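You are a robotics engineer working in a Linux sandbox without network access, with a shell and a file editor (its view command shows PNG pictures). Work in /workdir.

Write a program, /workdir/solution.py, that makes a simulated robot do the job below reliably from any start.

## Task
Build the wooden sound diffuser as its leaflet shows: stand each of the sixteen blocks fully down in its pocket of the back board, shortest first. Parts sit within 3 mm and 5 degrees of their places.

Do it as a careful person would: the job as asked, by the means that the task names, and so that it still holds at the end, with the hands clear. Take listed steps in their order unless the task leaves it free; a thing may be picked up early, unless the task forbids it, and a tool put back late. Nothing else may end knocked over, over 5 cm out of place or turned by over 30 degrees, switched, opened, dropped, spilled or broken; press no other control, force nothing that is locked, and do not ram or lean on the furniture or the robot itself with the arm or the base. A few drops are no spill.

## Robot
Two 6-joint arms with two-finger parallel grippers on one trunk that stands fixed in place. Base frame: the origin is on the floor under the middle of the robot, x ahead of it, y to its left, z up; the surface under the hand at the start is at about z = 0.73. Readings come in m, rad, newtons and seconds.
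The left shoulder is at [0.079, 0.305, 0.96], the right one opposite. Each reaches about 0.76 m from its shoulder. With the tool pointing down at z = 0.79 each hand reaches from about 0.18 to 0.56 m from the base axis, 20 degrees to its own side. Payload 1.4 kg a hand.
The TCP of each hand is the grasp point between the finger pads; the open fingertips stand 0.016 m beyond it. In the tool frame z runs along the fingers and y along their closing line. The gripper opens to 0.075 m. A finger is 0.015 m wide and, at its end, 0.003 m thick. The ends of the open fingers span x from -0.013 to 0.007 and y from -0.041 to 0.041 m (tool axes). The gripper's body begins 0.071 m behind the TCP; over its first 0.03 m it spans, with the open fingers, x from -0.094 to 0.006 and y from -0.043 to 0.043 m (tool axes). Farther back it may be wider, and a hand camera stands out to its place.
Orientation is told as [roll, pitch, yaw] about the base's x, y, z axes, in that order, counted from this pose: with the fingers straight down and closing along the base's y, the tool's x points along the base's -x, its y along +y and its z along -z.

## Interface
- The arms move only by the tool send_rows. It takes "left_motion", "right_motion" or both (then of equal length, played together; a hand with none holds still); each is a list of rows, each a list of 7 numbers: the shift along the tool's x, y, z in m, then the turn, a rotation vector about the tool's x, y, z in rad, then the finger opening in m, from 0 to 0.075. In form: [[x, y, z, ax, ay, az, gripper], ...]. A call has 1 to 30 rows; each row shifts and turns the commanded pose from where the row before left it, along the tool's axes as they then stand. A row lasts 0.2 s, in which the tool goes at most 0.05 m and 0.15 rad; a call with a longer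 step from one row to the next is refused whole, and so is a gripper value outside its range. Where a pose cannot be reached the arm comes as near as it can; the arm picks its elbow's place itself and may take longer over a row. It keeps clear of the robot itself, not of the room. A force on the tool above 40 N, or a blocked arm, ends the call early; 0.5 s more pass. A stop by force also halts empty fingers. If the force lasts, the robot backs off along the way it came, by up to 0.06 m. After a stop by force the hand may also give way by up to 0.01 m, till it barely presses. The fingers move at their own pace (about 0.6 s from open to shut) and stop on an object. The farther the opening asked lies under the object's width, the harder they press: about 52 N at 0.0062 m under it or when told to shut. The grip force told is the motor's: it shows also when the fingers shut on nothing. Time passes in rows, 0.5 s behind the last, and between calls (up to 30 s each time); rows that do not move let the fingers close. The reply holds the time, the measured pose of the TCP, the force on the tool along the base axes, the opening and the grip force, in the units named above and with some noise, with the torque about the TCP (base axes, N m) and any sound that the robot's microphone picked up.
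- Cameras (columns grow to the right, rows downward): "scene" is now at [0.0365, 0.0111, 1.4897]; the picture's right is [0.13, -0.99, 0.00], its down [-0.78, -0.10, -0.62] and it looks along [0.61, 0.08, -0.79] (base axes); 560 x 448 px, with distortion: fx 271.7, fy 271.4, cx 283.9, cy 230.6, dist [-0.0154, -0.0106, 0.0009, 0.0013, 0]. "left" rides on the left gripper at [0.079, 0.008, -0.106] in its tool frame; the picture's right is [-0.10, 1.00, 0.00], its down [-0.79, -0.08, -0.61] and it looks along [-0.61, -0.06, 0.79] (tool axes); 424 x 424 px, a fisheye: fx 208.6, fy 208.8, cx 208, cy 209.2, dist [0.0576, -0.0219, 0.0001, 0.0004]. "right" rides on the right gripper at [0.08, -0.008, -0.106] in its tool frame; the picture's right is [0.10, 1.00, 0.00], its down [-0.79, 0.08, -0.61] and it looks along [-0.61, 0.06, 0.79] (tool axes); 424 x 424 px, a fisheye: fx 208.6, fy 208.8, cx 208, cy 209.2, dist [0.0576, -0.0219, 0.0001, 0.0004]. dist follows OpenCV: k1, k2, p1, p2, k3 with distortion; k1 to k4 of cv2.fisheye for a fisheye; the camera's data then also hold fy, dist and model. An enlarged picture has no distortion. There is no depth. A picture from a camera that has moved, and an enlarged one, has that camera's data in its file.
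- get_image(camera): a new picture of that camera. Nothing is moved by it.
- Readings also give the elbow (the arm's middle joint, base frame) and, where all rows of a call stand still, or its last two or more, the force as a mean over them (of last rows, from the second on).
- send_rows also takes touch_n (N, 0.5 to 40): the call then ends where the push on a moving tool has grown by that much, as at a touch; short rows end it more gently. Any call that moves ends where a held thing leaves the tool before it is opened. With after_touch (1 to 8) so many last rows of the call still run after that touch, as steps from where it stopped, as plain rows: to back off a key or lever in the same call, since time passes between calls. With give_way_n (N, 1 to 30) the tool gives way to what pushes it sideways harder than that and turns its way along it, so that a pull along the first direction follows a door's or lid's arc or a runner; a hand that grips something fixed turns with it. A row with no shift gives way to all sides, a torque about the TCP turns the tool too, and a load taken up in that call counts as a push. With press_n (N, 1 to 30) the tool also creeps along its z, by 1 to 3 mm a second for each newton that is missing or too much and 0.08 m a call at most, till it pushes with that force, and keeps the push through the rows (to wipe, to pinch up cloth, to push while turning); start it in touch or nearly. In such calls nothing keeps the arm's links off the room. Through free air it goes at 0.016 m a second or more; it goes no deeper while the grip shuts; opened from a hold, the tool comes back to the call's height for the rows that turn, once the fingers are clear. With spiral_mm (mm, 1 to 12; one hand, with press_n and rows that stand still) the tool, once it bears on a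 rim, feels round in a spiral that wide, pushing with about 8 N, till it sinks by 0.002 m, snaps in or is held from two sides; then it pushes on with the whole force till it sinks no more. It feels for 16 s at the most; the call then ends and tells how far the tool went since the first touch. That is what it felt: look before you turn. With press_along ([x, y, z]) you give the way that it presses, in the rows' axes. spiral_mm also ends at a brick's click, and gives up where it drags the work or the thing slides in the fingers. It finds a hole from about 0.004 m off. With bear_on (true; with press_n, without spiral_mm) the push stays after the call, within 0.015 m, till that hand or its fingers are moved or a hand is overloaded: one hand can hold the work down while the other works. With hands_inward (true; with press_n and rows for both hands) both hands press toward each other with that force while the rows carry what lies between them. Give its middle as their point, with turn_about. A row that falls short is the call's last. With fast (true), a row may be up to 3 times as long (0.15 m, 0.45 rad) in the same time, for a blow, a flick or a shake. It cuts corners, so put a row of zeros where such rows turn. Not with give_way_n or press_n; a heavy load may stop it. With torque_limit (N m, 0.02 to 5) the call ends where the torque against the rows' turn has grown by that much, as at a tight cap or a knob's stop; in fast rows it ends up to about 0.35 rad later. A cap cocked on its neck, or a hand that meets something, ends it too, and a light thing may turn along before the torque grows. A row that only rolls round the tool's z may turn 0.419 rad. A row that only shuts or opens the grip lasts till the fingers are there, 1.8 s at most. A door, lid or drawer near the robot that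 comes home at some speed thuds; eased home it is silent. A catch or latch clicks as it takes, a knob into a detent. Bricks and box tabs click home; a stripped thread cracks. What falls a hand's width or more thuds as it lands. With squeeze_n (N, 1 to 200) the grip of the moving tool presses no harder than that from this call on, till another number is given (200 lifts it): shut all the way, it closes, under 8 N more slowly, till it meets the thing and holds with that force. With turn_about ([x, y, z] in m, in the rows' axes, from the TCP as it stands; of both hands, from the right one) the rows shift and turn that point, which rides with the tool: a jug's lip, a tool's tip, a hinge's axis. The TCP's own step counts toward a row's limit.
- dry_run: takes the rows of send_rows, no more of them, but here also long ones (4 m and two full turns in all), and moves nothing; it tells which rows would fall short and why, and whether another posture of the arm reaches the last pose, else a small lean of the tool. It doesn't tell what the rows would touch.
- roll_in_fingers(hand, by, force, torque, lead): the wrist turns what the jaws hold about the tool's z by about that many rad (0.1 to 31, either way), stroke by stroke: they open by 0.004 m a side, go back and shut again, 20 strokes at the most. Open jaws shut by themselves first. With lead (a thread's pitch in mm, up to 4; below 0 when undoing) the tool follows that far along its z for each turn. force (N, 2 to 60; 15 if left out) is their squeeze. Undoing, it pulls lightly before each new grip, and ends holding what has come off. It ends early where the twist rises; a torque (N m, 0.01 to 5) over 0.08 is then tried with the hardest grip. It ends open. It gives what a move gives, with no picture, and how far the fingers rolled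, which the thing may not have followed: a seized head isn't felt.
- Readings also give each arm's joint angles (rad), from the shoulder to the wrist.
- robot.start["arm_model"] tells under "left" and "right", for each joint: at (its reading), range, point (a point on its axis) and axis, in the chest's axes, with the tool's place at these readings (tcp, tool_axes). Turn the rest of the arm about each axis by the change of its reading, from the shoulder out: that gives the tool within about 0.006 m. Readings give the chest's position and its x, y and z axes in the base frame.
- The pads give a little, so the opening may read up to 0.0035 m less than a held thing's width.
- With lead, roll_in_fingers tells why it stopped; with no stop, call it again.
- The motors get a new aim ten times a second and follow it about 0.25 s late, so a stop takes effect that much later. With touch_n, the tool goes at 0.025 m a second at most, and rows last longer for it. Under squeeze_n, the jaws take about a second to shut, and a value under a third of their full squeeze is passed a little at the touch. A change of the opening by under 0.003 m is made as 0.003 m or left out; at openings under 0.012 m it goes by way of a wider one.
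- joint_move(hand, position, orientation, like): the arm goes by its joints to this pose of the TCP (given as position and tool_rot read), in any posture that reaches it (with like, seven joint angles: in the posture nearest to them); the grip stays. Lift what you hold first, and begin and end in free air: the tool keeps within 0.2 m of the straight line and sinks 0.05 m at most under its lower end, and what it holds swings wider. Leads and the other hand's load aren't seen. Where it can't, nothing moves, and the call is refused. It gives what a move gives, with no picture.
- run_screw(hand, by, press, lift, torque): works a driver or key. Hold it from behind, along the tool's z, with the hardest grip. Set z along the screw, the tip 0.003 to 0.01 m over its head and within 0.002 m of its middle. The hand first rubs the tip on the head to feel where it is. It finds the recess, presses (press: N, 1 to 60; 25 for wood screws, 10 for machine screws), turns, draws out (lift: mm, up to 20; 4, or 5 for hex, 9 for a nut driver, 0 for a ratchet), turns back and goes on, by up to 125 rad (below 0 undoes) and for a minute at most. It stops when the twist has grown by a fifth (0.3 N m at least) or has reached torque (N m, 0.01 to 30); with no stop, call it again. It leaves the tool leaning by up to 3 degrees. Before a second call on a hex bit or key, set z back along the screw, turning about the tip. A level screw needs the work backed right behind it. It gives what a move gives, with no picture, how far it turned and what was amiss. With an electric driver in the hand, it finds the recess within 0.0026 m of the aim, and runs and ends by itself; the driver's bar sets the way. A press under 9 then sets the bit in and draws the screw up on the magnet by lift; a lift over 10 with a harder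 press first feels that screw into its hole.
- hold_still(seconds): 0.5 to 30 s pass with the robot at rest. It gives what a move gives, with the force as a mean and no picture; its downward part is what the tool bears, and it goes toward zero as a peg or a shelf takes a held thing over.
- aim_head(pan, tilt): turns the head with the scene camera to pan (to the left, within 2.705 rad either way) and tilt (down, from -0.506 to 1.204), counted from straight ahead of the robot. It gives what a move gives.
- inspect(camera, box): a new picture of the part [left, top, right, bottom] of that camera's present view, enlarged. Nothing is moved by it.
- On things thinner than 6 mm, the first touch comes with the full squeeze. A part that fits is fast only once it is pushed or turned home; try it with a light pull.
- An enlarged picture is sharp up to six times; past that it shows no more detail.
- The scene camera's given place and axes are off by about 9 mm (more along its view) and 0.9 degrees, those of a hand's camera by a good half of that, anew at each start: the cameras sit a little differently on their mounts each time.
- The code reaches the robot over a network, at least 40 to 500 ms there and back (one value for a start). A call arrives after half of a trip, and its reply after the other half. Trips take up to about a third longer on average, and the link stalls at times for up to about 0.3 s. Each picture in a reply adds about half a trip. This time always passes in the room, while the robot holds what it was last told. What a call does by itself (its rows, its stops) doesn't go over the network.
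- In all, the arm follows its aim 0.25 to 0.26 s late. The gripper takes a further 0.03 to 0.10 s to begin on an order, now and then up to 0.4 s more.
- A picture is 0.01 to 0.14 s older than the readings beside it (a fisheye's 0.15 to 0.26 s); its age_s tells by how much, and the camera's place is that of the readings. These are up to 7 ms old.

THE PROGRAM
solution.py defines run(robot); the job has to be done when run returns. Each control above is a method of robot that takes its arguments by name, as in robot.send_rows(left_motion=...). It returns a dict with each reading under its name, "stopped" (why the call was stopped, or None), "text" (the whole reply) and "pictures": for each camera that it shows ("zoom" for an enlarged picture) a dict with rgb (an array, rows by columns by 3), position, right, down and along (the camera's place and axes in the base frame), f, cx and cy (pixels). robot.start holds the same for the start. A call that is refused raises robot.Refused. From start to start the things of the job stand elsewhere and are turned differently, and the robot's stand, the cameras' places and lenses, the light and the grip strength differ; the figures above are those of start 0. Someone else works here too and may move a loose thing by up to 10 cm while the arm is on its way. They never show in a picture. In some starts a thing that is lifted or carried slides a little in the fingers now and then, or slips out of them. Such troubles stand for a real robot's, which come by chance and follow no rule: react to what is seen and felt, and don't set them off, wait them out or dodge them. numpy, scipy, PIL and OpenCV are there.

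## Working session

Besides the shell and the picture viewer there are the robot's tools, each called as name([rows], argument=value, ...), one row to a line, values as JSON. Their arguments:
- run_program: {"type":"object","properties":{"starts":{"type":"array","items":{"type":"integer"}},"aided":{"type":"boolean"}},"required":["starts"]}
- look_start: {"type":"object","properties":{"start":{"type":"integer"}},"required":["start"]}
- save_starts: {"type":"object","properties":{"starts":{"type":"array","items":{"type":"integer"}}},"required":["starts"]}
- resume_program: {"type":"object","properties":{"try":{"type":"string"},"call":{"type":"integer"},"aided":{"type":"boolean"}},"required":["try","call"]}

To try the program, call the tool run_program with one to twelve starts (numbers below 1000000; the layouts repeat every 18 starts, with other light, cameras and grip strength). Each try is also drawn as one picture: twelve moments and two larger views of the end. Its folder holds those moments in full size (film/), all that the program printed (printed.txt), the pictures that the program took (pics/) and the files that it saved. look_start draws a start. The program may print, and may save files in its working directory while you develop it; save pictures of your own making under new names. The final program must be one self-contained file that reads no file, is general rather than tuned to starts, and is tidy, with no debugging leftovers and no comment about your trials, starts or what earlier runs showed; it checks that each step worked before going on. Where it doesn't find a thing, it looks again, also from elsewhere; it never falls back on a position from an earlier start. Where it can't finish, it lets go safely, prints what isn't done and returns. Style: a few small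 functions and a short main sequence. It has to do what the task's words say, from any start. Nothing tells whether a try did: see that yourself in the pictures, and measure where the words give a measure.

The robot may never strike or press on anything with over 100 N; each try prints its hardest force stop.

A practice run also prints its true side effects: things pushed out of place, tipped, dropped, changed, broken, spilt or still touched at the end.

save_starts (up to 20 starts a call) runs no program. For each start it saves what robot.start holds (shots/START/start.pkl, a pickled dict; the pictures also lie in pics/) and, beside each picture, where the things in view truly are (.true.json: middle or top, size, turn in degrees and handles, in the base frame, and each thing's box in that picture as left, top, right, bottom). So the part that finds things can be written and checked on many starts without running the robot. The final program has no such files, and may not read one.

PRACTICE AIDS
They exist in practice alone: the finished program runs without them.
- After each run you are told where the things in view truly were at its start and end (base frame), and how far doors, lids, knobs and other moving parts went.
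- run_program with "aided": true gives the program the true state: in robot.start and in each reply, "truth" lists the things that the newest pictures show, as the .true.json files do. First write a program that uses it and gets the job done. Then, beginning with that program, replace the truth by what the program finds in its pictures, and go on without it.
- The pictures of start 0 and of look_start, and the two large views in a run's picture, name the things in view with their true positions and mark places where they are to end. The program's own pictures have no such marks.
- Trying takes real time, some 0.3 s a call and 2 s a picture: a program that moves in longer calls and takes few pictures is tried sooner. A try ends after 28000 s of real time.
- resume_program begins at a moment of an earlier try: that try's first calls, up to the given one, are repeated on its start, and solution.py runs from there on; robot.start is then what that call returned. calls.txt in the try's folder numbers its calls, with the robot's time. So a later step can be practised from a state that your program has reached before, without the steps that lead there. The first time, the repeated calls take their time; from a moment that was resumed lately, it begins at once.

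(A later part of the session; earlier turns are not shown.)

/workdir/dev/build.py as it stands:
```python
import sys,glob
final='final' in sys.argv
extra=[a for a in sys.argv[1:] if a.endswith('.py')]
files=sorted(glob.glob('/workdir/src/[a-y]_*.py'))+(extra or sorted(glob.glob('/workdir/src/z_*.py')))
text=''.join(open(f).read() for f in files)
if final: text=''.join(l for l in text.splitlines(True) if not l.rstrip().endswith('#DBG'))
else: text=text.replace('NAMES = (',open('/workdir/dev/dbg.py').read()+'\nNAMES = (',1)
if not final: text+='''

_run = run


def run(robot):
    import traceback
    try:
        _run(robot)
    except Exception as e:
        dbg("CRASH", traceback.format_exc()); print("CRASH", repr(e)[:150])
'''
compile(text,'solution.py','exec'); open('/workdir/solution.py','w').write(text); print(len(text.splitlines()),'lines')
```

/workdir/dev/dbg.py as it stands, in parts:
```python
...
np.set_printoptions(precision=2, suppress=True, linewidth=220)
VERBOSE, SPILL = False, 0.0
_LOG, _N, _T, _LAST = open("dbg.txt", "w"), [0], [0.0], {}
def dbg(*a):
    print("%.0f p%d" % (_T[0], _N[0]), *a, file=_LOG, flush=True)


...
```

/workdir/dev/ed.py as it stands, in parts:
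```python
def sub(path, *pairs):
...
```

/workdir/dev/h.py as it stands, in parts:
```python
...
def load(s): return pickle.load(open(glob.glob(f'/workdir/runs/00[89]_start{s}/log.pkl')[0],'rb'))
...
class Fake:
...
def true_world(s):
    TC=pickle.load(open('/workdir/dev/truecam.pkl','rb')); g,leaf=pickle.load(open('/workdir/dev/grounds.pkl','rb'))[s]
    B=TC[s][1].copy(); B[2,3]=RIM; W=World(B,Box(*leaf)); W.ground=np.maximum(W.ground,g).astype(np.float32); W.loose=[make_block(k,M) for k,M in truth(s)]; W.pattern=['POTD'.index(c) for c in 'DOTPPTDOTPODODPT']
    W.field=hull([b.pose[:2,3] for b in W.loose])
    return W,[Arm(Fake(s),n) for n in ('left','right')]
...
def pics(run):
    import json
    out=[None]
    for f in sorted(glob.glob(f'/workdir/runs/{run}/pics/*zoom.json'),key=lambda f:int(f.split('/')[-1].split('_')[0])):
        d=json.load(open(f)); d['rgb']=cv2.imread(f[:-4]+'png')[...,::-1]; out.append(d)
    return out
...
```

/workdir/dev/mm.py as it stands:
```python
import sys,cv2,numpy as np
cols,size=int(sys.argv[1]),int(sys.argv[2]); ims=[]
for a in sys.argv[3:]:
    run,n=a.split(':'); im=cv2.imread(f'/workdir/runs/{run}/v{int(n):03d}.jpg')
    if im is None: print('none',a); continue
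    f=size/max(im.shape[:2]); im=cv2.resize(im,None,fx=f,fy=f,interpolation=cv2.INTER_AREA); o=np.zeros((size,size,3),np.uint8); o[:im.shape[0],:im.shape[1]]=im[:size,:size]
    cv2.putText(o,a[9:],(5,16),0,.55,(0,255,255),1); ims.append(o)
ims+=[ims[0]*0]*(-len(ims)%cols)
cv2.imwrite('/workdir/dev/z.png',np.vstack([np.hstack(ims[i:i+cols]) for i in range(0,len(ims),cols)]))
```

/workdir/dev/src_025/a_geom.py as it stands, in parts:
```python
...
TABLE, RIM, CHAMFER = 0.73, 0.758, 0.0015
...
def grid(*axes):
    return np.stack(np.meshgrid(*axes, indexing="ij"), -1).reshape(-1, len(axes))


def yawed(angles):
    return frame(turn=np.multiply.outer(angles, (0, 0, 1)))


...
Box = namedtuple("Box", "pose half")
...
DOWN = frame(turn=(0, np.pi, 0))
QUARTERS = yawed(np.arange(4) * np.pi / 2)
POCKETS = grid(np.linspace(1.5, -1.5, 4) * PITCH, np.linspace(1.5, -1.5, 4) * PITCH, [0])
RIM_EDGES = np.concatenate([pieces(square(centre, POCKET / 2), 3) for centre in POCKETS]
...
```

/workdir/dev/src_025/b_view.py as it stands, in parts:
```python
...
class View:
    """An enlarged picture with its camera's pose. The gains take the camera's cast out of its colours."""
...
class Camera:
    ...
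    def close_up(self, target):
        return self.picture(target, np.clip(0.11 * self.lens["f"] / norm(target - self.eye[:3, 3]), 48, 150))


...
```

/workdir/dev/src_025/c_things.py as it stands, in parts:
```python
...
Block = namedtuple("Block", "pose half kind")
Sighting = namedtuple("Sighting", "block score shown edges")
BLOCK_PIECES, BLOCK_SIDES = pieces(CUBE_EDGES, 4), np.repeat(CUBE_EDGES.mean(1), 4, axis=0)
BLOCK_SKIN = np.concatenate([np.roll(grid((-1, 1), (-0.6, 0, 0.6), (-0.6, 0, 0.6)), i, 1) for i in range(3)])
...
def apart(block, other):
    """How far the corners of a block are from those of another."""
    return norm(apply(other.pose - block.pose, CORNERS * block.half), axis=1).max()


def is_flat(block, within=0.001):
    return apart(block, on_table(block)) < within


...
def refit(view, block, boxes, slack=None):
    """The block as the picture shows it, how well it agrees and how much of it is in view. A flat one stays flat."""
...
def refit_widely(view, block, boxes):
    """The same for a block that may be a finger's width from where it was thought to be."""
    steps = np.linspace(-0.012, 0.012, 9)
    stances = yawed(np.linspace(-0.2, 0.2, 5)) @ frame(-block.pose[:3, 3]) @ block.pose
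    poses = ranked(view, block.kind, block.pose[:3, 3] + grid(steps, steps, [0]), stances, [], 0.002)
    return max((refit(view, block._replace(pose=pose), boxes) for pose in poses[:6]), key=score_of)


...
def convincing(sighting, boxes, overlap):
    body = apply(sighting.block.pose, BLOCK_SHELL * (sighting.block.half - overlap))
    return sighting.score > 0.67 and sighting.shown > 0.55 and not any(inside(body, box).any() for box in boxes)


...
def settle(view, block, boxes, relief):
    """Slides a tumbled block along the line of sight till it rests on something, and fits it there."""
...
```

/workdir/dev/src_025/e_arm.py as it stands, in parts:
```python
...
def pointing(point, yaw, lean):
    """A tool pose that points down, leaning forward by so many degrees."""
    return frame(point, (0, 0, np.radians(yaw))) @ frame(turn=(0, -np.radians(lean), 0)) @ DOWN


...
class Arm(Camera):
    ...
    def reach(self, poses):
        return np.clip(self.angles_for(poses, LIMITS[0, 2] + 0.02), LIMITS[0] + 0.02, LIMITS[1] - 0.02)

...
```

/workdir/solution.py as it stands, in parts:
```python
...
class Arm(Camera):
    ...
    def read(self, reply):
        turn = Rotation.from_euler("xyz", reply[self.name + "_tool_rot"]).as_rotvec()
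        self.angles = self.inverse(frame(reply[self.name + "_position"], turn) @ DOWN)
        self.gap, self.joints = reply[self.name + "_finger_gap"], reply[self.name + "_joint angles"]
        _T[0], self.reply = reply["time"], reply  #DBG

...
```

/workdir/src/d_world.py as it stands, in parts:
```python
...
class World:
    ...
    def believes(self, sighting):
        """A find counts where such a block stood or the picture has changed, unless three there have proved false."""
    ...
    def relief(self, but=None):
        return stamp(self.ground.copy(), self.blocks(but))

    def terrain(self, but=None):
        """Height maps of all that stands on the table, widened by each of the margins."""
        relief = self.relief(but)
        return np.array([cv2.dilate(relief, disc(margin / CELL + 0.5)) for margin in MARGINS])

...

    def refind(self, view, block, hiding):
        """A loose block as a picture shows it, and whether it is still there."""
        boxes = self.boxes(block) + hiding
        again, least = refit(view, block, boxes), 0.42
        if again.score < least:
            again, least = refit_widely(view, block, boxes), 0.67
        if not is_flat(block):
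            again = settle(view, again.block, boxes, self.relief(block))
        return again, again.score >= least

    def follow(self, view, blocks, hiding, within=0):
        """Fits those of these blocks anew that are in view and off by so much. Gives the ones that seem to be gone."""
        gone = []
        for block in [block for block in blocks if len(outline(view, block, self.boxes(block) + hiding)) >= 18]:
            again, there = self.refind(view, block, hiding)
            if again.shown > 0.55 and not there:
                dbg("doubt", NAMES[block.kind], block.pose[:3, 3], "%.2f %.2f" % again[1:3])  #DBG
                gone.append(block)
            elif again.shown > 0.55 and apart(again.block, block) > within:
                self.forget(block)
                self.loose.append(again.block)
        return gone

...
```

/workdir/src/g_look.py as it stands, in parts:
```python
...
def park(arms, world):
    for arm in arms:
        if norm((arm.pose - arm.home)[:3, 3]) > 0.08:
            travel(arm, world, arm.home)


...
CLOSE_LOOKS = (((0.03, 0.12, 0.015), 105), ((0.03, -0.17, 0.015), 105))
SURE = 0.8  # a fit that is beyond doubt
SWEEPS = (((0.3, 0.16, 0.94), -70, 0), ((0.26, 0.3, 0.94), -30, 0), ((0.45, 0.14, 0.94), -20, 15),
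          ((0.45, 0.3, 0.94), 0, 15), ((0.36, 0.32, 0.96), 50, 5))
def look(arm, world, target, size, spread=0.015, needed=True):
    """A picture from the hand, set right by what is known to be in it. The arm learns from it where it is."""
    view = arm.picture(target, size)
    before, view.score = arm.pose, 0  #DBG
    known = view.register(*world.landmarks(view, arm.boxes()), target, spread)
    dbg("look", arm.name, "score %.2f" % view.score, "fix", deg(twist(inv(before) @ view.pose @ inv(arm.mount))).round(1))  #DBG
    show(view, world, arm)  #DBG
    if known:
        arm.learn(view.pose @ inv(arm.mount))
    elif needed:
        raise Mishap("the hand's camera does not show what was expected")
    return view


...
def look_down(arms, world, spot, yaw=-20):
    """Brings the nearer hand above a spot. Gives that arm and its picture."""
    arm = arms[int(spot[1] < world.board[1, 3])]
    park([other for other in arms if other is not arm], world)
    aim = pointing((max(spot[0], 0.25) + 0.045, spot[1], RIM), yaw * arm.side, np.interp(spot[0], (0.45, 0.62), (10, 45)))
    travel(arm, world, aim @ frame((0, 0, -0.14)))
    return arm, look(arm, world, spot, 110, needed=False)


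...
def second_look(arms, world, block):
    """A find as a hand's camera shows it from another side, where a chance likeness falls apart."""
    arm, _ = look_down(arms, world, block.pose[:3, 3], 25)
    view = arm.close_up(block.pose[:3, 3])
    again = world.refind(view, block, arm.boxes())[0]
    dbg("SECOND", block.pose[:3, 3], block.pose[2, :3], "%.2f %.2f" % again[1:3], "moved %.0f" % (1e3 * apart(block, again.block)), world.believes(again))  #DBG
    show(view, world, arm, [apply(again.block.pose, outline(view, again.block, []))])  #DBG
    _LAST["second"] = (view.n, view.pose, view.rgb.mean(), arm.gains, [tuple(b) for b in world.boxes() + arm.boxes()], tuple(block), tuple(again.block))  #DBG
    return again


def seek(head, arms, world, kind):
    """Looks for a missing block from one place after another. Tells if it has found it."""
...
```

```bash
cd /workdir; for s in 107 76 78 81 84 87; do echo == $s; dev/lg 027_start$s | grep 'RESULT\|MISHAP\|CRASH\|MISS' | cut -d' ' -f2,4-; done
```

```text
== 107
p13 scene off 1 -> 0 0.87 -> 0.85/1.00 [0.49 -0.34 0.74] True
p15 scene off 111 -> 106 0.68 -> 0.36/0.88 [0.43 -0.43 0.75] True
p27 right off 0 -> 0 0.87 -> 0.82/1.00 [0.49 -0.34 0.74] True
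p29 right off 325 -> 337 0.68 -> 0.55/0.25 [0.16 -0.36 0.76] False
p41 right off 142 -> 147 0.74 -> 0.62/1.00 [0.2 0.21 0.74] True
p53 right off 1 -> 1 0.74 -> 0.87/1.00 [0.33 0.15 0.74] True
p65 right off 1 -> 0 0.82 -> 0.85/1.00 [0.49 -0.34 0.74] True
p67 right off 253 -> 248 0.70 -> 0.56/1.00 [0.39 -0.09 0.77] False
p69 right off 244 -> 240 0.68 -> 0.69/0.72 [0.38 -0.12 0.77] False
p80 left off 0 -> 1 0.79 -> 0.90/1.00 [0.33 0.15 0.74] True
p82 left off 146 -> 147 0.81 -> 0.90/1.00 [0.2 0.21 0.74] True
p84 left off 297 -> 306 0.72 -> 0.38/1.00 [0.6 0.26 0.74] True
p95 right off 1 -> 1 0.85 -> 0.79/1.00 [0.49 -0.34 0.74] True
p97 right off 92 -> 97 0.71 -> 0.62/1.00 [0.5 -0.43 0.75] True
p99 right off 189 -> 189 0.69 -> 0.49/1.00 [0.31 -0.4 0.75] True
== 76
p13 scene off 0 -> 0 0.84 -> 0.77/1.00 [0.47 0.17 0.74] True
p15 scene off 12 -> 10 0.71 -> 0.59/1.00 [0.46 0.17 0.75] True
p27 right off 1 -> 0 0.81 -> 0.87/0.88 [0.47 -0.22 0.74] True
p39 right off 194 -> 199 0.71 -> 0.44/1.00 [0.38 -0.39 0.75] True
p51 right off 0 -> 0 0.69 -> 0.84/0.88 [0.47 -0.22 0.74] True
p63 right off 6 -> 8 0.78 -> 0.45/0.88 [0.47 -0.22 0.75] True
p74 left off 326 -> 313 0.75 -> 0.22/0.62 [0.16 0.27 0.76] False
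p76 left off 326 -> 326 0.72 -> 0.38/0.41 [0.16 0.27 0.76] False
p87 right off 1 -> 1 0.74 -> 0.84/0.88 [0.47 -0.22 0.74] True
p89 right off 214 -> 222 0.71 -> 0.39/0.88 [0.27 -0.27 0.75] False
== 78
p13 scene off 0 -> 1 0.89 -> 0.85/1.00 [0.46 0.21 0.74] True
p25 right off 100 -> 102 0.74 -> 0.43/1.00 [0.31 -0.39 0.74] True
p37 right off 45 -> 50 0.77 -> 0.31/1.00 [0.37 -0.34 0.75] True
p39 right off 224 -> 220 0.74 -> 0.33/1.00 [0.25 0.28 0.75] True
p51 right off 1 -> 0 0.77 -> 0.77/1.00 [0.36 -0.3 0.74] True
p63 right off 1 -> 1 0.82 -> 0.79/1.00 [0.36 -0.3 0.74] True
p65 right off 100 -> 98 0.68 -> 0.51/1.00 [0.31 -0.39 0.75] True
p76 left off 0 -> 1 0.85 -> 0.85/1.00 [0.46 0.21 0.74] True
p78 left off 174 -> 168 0.69 -> 0.31/0.72 [0.61 0.28 0.74] True
p80 left off 294 -> 302 0.69 -> 0.57/0.33 [0.16 0.24 0.76] False
p91 right off 0 -> 1 0.87 -> 0.77/1.00 [0.36 -0.3 0.74] True
p93 right off 206 -> 215 0.71 -> 0.37/0.28 [0.16 -0.36 0.75] False
p95 right off 96 -> 96 0.69 -> 0.41/1.00 [0.35 -0.39 0.74] True
== 81
p13 scene off 0 -> 0 0.85 -> 0.85/1.00 [0.33 0.18 0.74] True
p15 scene off 247 -> 244 0.72 -> 0.45/0.88 [0.58 -0.43 0.75] True
p27 right off 242 -> 241 0.69 -> 0.52/0.88 [0.59 -0.43 0.75] True
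p39 right off 135 -> 144 0.69 -> 0.31/1.00 [0.29 0.31 0.74] True
p41 right off 109 -> 94 0.68 -> 0.46/1.00 [0.28 0.28 0.75] True
p53 right off 252 -> 244 0.69 -> 0.62/1.00 [0.58 -0.44 0.75] True
p65 right off 216 -> 205 0.79 -> 0.41/1.00 [0.58 -0.4 0.75] True
p67 right off 222 -> 229 0.71 -> 0.48/1.00 [0.53 -0.39 0.74] True
p78 left off 0 -> 1 0.84 -> 0.82/1.00 [0.33 0.18 0.74] True
p80 left off 324 -> 312 0.76 -> 0.35/0.44 [0.64 0.27 0.74] True
p82 left off 202 -> 201 0.69 -> 0.36/1.00 [0.51 0.27 0.74] True
p93 right off 360 -> 374 0.69 -> 0.21/1.00 [0.26 -0.21 0.75] True
== 84
p13 scene off 1 -> 1 0.77 -> 0.74/0.88 [0.23 0.2 0.74] True
p25 right off 0 -> 2 0.71 -> 0.85/1.00 [0.37 -0.23 0.74] True
p27 right off 253 -> 253 0.74 -> 0.25/0.53 [0.17 -0.38 0.76] False
p29 right off 250 -> 243 0.69 -> 0.09/0.59 [0.17 -0.38 0.76] False
p41 right off 242 -> 248 0.80 -> 0.58/0.44 [0.17 -0.03 0.76] False
p43 right off 226 -> 221 0.72 -> 0.47/0.44 [0.17 -0.01 0.75] False
p55 right off 173 -> 170 0.68 -> 0.31/1.00 [0.37 0.3 0.75] True
p67 right off 1 -> 0 0.74 -> 0.87/1.00 [0.37 -0.23 0.74] True
p78 left off 70 -> 76 0.73 -> 0.64/0.33 [0.17 0.23 0.76] False
p80 left off 264 -> 268 0.72 -> 0.36/1.00 [0.49 0.27 0.74] True
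p91 right off 1 -> 1 0.79 -> 0.90/1.00 [0.37 -0.23 0.74] True
== 87
p13 scene off 1 -> 0 0.82 -> 0.85/1.00 [0.36 0.25 0.74] True
p15 scene off 342 -> 341 0.69 -> 0.45/0.88 [0.51 -0.38 0.75] True
p27 right off 2 -> 1 0.87 -> 0.90/1.00 [0.24 -0.18 0.74] True
p39 right off 1 -> 1 0.85 -> 0.92/1.00 [0.24 -0.18 0.74] True
p41 right off 124 -> 112 0.72 -> 0.46/1.00 [0.26 0.32 0.75] True
p53 right off 150 -> 163 0.70 -> 0.31/1.00 [0.33 -0.29 0.75] False
p83 right off 1 -> 1 0.81 -> 0.92/1.00 [0.24 -0.18 0.74] True
p85 right off 212 -> 198 0.72 -> 0.35/0.88 [0.17 -0.38 0.76] False
p87 right off 212 -> 205 0.69 -> 0.44/1.00 [0.17 -0.38 0.76] False
```

```bash
cd /workdir; dev/lg 027_start107 | grep -A0 ' p40 \| p41 \| p81 \| p82 \| p69 ' | cut -c1-200; python dev/mm.py 4 400 027_start107:41 027_start107:82 027_start107:69 027_start84:13
```

```text
103 p40 look left score 0.99 fix [3. 0.6 1.3 0.3 0.2 0.1]
103 p41 SECOND [0.2 0.21 0.74] [-0. -0. 1.] 0.62 1.00 moved 6 False
103 p41 RESULT right off 142 -> 147 0.74 -> 0.62/1.00 [0.2 0.21 0.74] True
103 p41 travel left lifts [0. 0. 0. 0. 0.] tries 0 lack -57.9
--
158 p69 SECOND [0.38 -0.12 0.77] [0.05 0.88 0.47] 0.69 0.72 moved 17 True
158 p69 RESULT right off 244 -> 240 0.68 -> 0.69/0.72 [0.38 -0.12 0.77] False
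158 p69 travel right lifts [0. 0. 0. 0. 0.] tries 0 lack -68.4
162 p69 travel left lifts [0. 0. 0. 0. 0.] tries 0 lack -213.4
--
178 p81 look left score 0.96 fix [1.6 -0.4 -0.4 -0.2 -0.3 -0.]
178 p82 SECOND [0.2 0.21 0.74] [-0. 0. 1.] 0.90 1.00 moved 2 True
178 p82 RESULT left off 146 -> 147 0.81 -> 0.90/1.00 [0.2 0.21 0.74] True
178 p82 travel left lifts [0. 0. 0. 0. 4.56] tries 1 lack -59.5
```

View /workdir/dev/z.png

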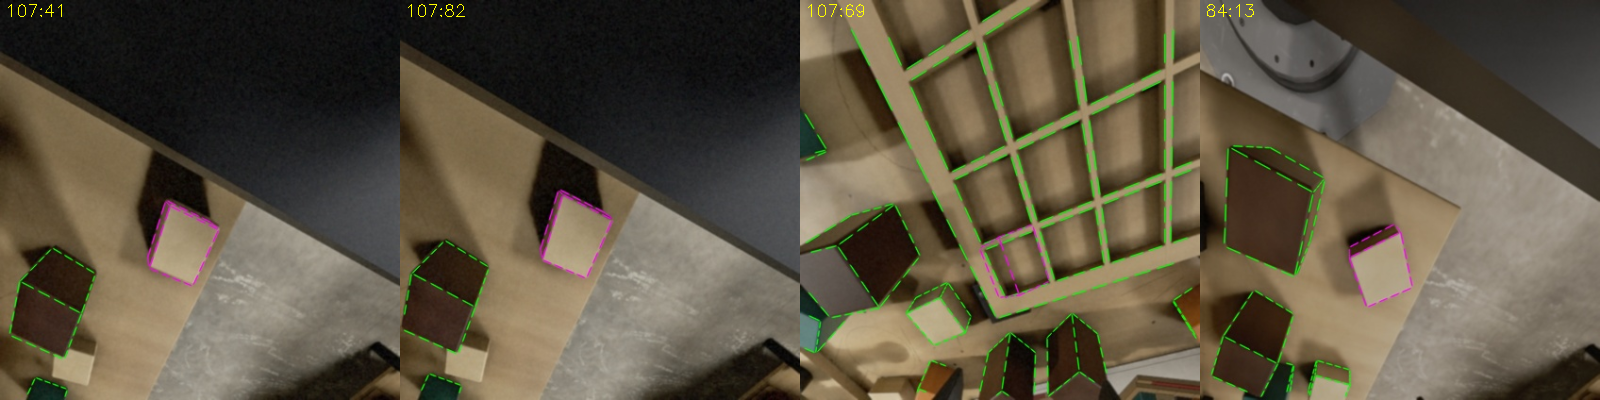

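```bash
cd /workdir/dev; cat > t7.py <<'EOF'
from h import *
rows=[]
for s in (107,76,78,81,84,87):
    run=f'027_start{s}'; P=pics(run)
    for (n,pose,_,gains,boxes,b,again),o1,o2,s1,s2 in pickle.load(open(f'../runs/{run}/second.pkl','rb')):
        v=View(P[n],gains); v.pose=pose; boxes=[Box(*x[:2]) for x in boxes]; b=Block(*b)
        true=o1<0.004 or (s==107 and norm(b.pose[:2,3]-(.2,.21))<.015)
        a=refit(v,b,boxes); w=refit_widely(v,b,boxes); best=max(a,w,key=score_of)
        if not is_flat(b): best=best._replace(score=s2,shown=best.shown)
        rows.append((true,s2,best.score,best.shown,is_flat(b),s,n))
for t in (True,False):
    print(t,'was',sorted(round(r[1],2) for r in rows if r[0]==t and r[3]>.55))
    print(t,'now',sorted(round(float(r[2]),2) for r in rows if r[0]==t and r[3]>.55))
print([r for r in rows if not r[0] and r[2]>.62])
EOF
python t7.py | sed 's/np.float64//g'
```

```text
True was [(0.62), (0.74), (0.77), (0.77), (0.77), (0.79), (0.79), (0.82), (0.82), (0.84), (0.84), (0.85), (0.85), (0.85), (0.85), (0.85), (0.85), (0.85), (0.87), (0.87), (0.87), (0.9), (0.9), (0.9), (0.9), (0.92), (0.92)]
True now [0.74, 0.77, 0.77, 0.77, 0.79, 0.79, 0.82, 0.82, 0.84, 0.84, 0.85, 0.85, 0.85, 0.85, 0.85, 0.85, 0.85, 0.87, 0.87, 0.87, 0.9, 0.9, 0.9, 0.9, 0.92, 0.92, 0.92]
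False was [(0.21), (0.22), (0.31), (0.31), (0.31), (0.31), (0.31), (0.33), (0.35), (0.36), (0.36), (0.36), (0.38), (0.39), (0.41), (0.41), (0.43), (0.44), (0.44), (0.45), (0.45), (0.45), (0.46), (0.46), (0.48), (0.49), (0.51), (0.52), (0.56), (0.59), (0.62), (0.62), (0.69)]
False now [0.21, 0.22, 0.31, 0.31, 0.31, 0.31, 0.31, 0.35, 0.36, 0.36, 0.36, 0.36, 0.38, 0.39, 0.41, 0.41, 0.43, 0.44, 0.44, 0.45, 0.46, 0.46, 0.48, 0.49, 0.51, 0.54, 0.55, 0.56, 0.59, 0.62, 0.62, 0.62, 0.69]
[(np.False_, (0.6923076923076923), (0.6923076923076923), 0.8125, np.False_, 107, 69), (False, (0.6428571428571429), (0.6428571428571429), (0.3333333333333333), np.False_, 84, 78)]
```

```bash
cd /workdir/dev; cat > e2.py <<'EOF'
from ed import sub
sub('d_world.py',
 (('    def refind(','    def follow('),
'''    def refind(self, view, block, hiding):
        """A loose block as a picture shows it."""
        boxes = self.boxes(block) + hiding
        again = refit(view, block, boxes)
        if again.score < LIKELY and (wider := refit_widely(view, block, boxes)).score > LIKELY:
            again = wider
        return again if is_flat(block) else settle(view, again.block, boxes, self.relief(block))

'''),
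 ('again, there = self.refind(view, block, hiding)','again = self.refind(view, block, hiding)'),
 ('again.shown > 0.55 and not there:','again.shown > 0.55 and again.score < DOUBTFUL:'))
sub('c_things.py',('sighting.score > 0.67 and','sighting.score > LIKELY and'),
 ('BLOCK_PIECES, BLOCK_SIDES =','DOUBTFUL, LIKELY, SURE = 0.42, 0.67, 0.8  # scores of a sighting\nBLOCK_PIECES, BLOCK_SIDES ='))
sub('g_look.py',('SURE = 0.8  # a fit that is beyond doubt\n',''),('arm.boxes())[0]\n    dbg("SECOND"','arm.boxes())\n    dbg("SECOND"'),
 ('''    _LAST["second"] = (view.n, view.pose, view.rgb.mean(), arm.gains, [tuple(b) for b in world.boxes() + arm.boxes()], tuple(block), tuple(again.block))  #DBG\n''',''))
EOF
python e2.py; sed -i 's/SPILL = False, 0.0/SPILL = False, 0.16/' dbg.py; python build.py; cat > lint.py <<'EOF'
import ast,builtins,sys,re
src=open('/workdir/solution.py').read(); t=ast.parse(src)
stored={n.id for n in ast.walk(t) if isinstance(n,ast.Name) and not isinstance(n.ctx,ast.Load)}|{n.name for n in ast.walk(t) if isinstance(n,(ast.FunctionDef,ast.ClassDef))}|{n.arg for n in ast.walk(t) if isinstance(n,ast.arg)}|{(a.asname or a.name) for n in ast.walk(t) if isinstance(n,(ast.Import,ast.ImportFrom)) for a in n.names}|{n.name for n in ast.walk(t) if isinstance(n,ast.ExceptHandler)}
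loaded={n.id for n in ast.walk(t) if isinstance(n,ast.Name) and isinstance(n.ctx,ast.Load)}
attrs={n.attr for n in ast.walk(t) if isinstance(n,ast.Attribute) and isinstance(n.ctx,ast.Load)}
print('undefined',loaded-stored-set(dir(builtins))); print('unused',stored-loaded-attrs)
print('attrs stored only',{n.attr for n in ast.walk(t) if isinstance(n,ast.Attribute) and not isinstance(n.ctx,ast.Load)}-attrs)
for f in ast.walk(t):
    if isinstance(f,ast.FunctionDef):
        L={n.id for n in ast.walk(f) if isinstance(n,ast.Name) and isinstance(n.ctx,ast.Load)}; S={n.id for n in ast.walk(f) if isinstance(n,ast.Name) and not isinstance(n.ctx,ast.Load)}|{a.arg for a in f.args.args}
        if S-L-{'_','self'}: print(' ',f.name,S-L-{'_','self'})
print('long',[i+1 for i,l in enumerate(src.splitlines()) if len(l)>120 and '#DBG' not in l][:20])
EOF
python lint.py; sed -n '/^def vantages/,/^def review/p;/^def survey/,$p' ../src/g_look.py | grep -v '#DBG'
```

```text
1641 lines
undefined set()
unused {None, 'time', 'QUARTERS'}
attrs stored only {'drop'}
  keep {'camera'}
  audit {'world'}
long [43, 44, 1277]
def vantages(head, arms, world, kind):
    """Ever more pictures in which a missing block might show, each with its camera and the area to be searched."""
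    yield head, world.wide, world.area
    for spot in world.suspects(world.wide, kind, world.area, []):
        yield *look_down(arms, world, spot), spot[:2, None] + (-0.04, 0.04)
    for ((x, y, z), yaw, lean), arm in itertools.product(SWEEPS, arms):
        park([other for other in arms if other is not arm], world)
        travel(arm, world, pointing((x, y * arm.side + world.board[1, 3], z), yaw * arm.side, lean))
        yield arm, look(arm, world, apply(arm.pose, np.array((-0.05, 0, 0.17))), 165, needed=False), world.area


def sightings(world, kind, camera, view, area):
    """What a picture shows of a missing block, flat on the table or in any pose, the best fit first."""
    boxes = world.boxes() + camera.boxes()
    fits = [fit for stances in (UPRIGHT, LYING) for fit in search_flat(view, kind, stances, area, boxes)]
    for spot in world.suspects(view, kind, area, camera.boxes()):
        if not any(world.believes(fit) and fit.score > SURE for fit in fits):
            fits += sorted(search_tumbled(camera.close_up(spot), kind, spot, boxes, world.relief()), key=score_of)[-2:]
    return sorted(filter(world.believes, fits), key=score_of, reverse=True)


def second_look(arms, world, block):
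    """A find as a hand's camera shows it from another side, where a chance likeness falls apart."""
    arm, _ = look_down(arms, world, block.pose[:3, 3], 25)
    view = arm.close_up(block.pose[:3, 3])
    again = world.refind(view, block, arm.boxes())
    return again


def seek(head, arms, world, kind):
    """Looks for a missing block from one place after another. Tells if it has found it."""
    for camera, view, area in vantages(head, arms, world, kind):
        for fit in sightings(world, kind, camera, view, area)[:2]:
            if camera is not head or fit.score < SURE:
                fit = second_look(arms, world, fit.block)
            if world.believes(fit):
                world.admit(fit.block)
                return True
    return False


def review(head, arms, world):
def survey(head, arms, world):
    """Brings what is known up to date, and seeks the blocks that are not where they were."""
    world.compare(head.picture(world.point(WIDE_LOOK[0]), WIDE_LOOK[1]))
    for block in world.follow(world.wide, world.loose, [], 0.004):
        if world.changed(block) and world.follow(head.close_up(block.pose[:3, 3]), [block], []):
            world.lose(block)
    review(head, arms, world)
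    if world.lacking() != world.sought:
        for kind in world.lacking():
            while kind in world.lacking() and seek(head, arms, world, kind):
                park(arms, world)
        park(arms, world)
        world.sought = world.lacking()
    if not world.lacking():
        world.before, world.earlier, world.counted = world.wide, world.blocks(), True
```

```bash
cd /workdir/dev; cat > e2.py <<'EOF'
from ed import sub
sub('a_geom.py',('QUARTERS = yawed(np.arange(4) * np.pi / 2)\n',''))
sub('g_look.py',
 (('    view = arm.close_up(block.pose[:3, 3])','def seek('),
'''    return world.refind(arm.close_up(block.pose[:3, 3]), block, arm.boxes())


'''),
 ('''                fit = second_look(arms, world, fit.block)
''','''                first = fit  #DBG
                fit = second_look(arms, world, fit.block)
                dbg("SECOND", first.block.pose[:3, 3], first.block.pose[2, :3], "%.2f -> %.2f %.2f" % (first.score, *fit[1:3]), "moved %.0f" % (1e3 * apart(first.block, fit.block)), world.believes(fit))  #DBG
'''),
 ('''    aim = pointing((max(spot[0], 0.25) + 0.045, spot[1], RIM), yaw * arm.side, np.interp(spot[0], (0.45, 0.62), (10, 45)))
''','''    lean = np.interp(spot[0], (0.45, 0.62), (10, 45))
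    aim = pointing((max(spot[0], 0.25) + 0.045, spot[1], RIM), yaw * arm.side, lean)
'''))
EOF
python e2.py; echo 'QUARTERS=yawed(np.arange(4)*np.pi/2)' >> h.py; python build.py; python lint.py; cat > t8.py <<'EOF'
from h import *
import h
class Sim(Arm):
    def follow(s,corners,speed,rest=2): s.angles=np.array(corners)[-1]
h.look=lambda *a,**k:None
for s in range(0,18,2):
    W,_=true_world(s); arms=[Sim(Fake(s),n) for n in ('left','right')]; P=np.array([b.pose[:2,3] for b in W.loose]); A=np.c_[P.min(0)-.12,P.max(0)+.12]; bad=[]; n=0
    T=W.terrain(); W.terrain=lambda but=None:T
    for x,y,yaw in grid(np.linspace(*A[0],7),np.linspace(*A[1],9),(-20,25)):
        for a in arms: a.angles=a.reach(a.home)
        n+=1
        try: look_down(arms,W,np.array((x,y,.75)),yaw); park(arms,W)
        except Mishap: bad.append((round(x,2),round(y,2),int(yaw)))
    print(s,n,len(bad),str(bad[:8]).replace('np.float64',''))
EOF
python t8.py
```

```text
1639 lines
undefined set()
unused {None, 'time'}
attrs stored only {'drop'}
  keep {'camera'}
  audit {'world'}
long [43, 44]
0 126 0 []
2 126 0 []
4 126 0 []
6 126 0 []
8 126 0 []
10 126 0 []
12 126 0 []
14 126 0 []
16 126 0 []
```

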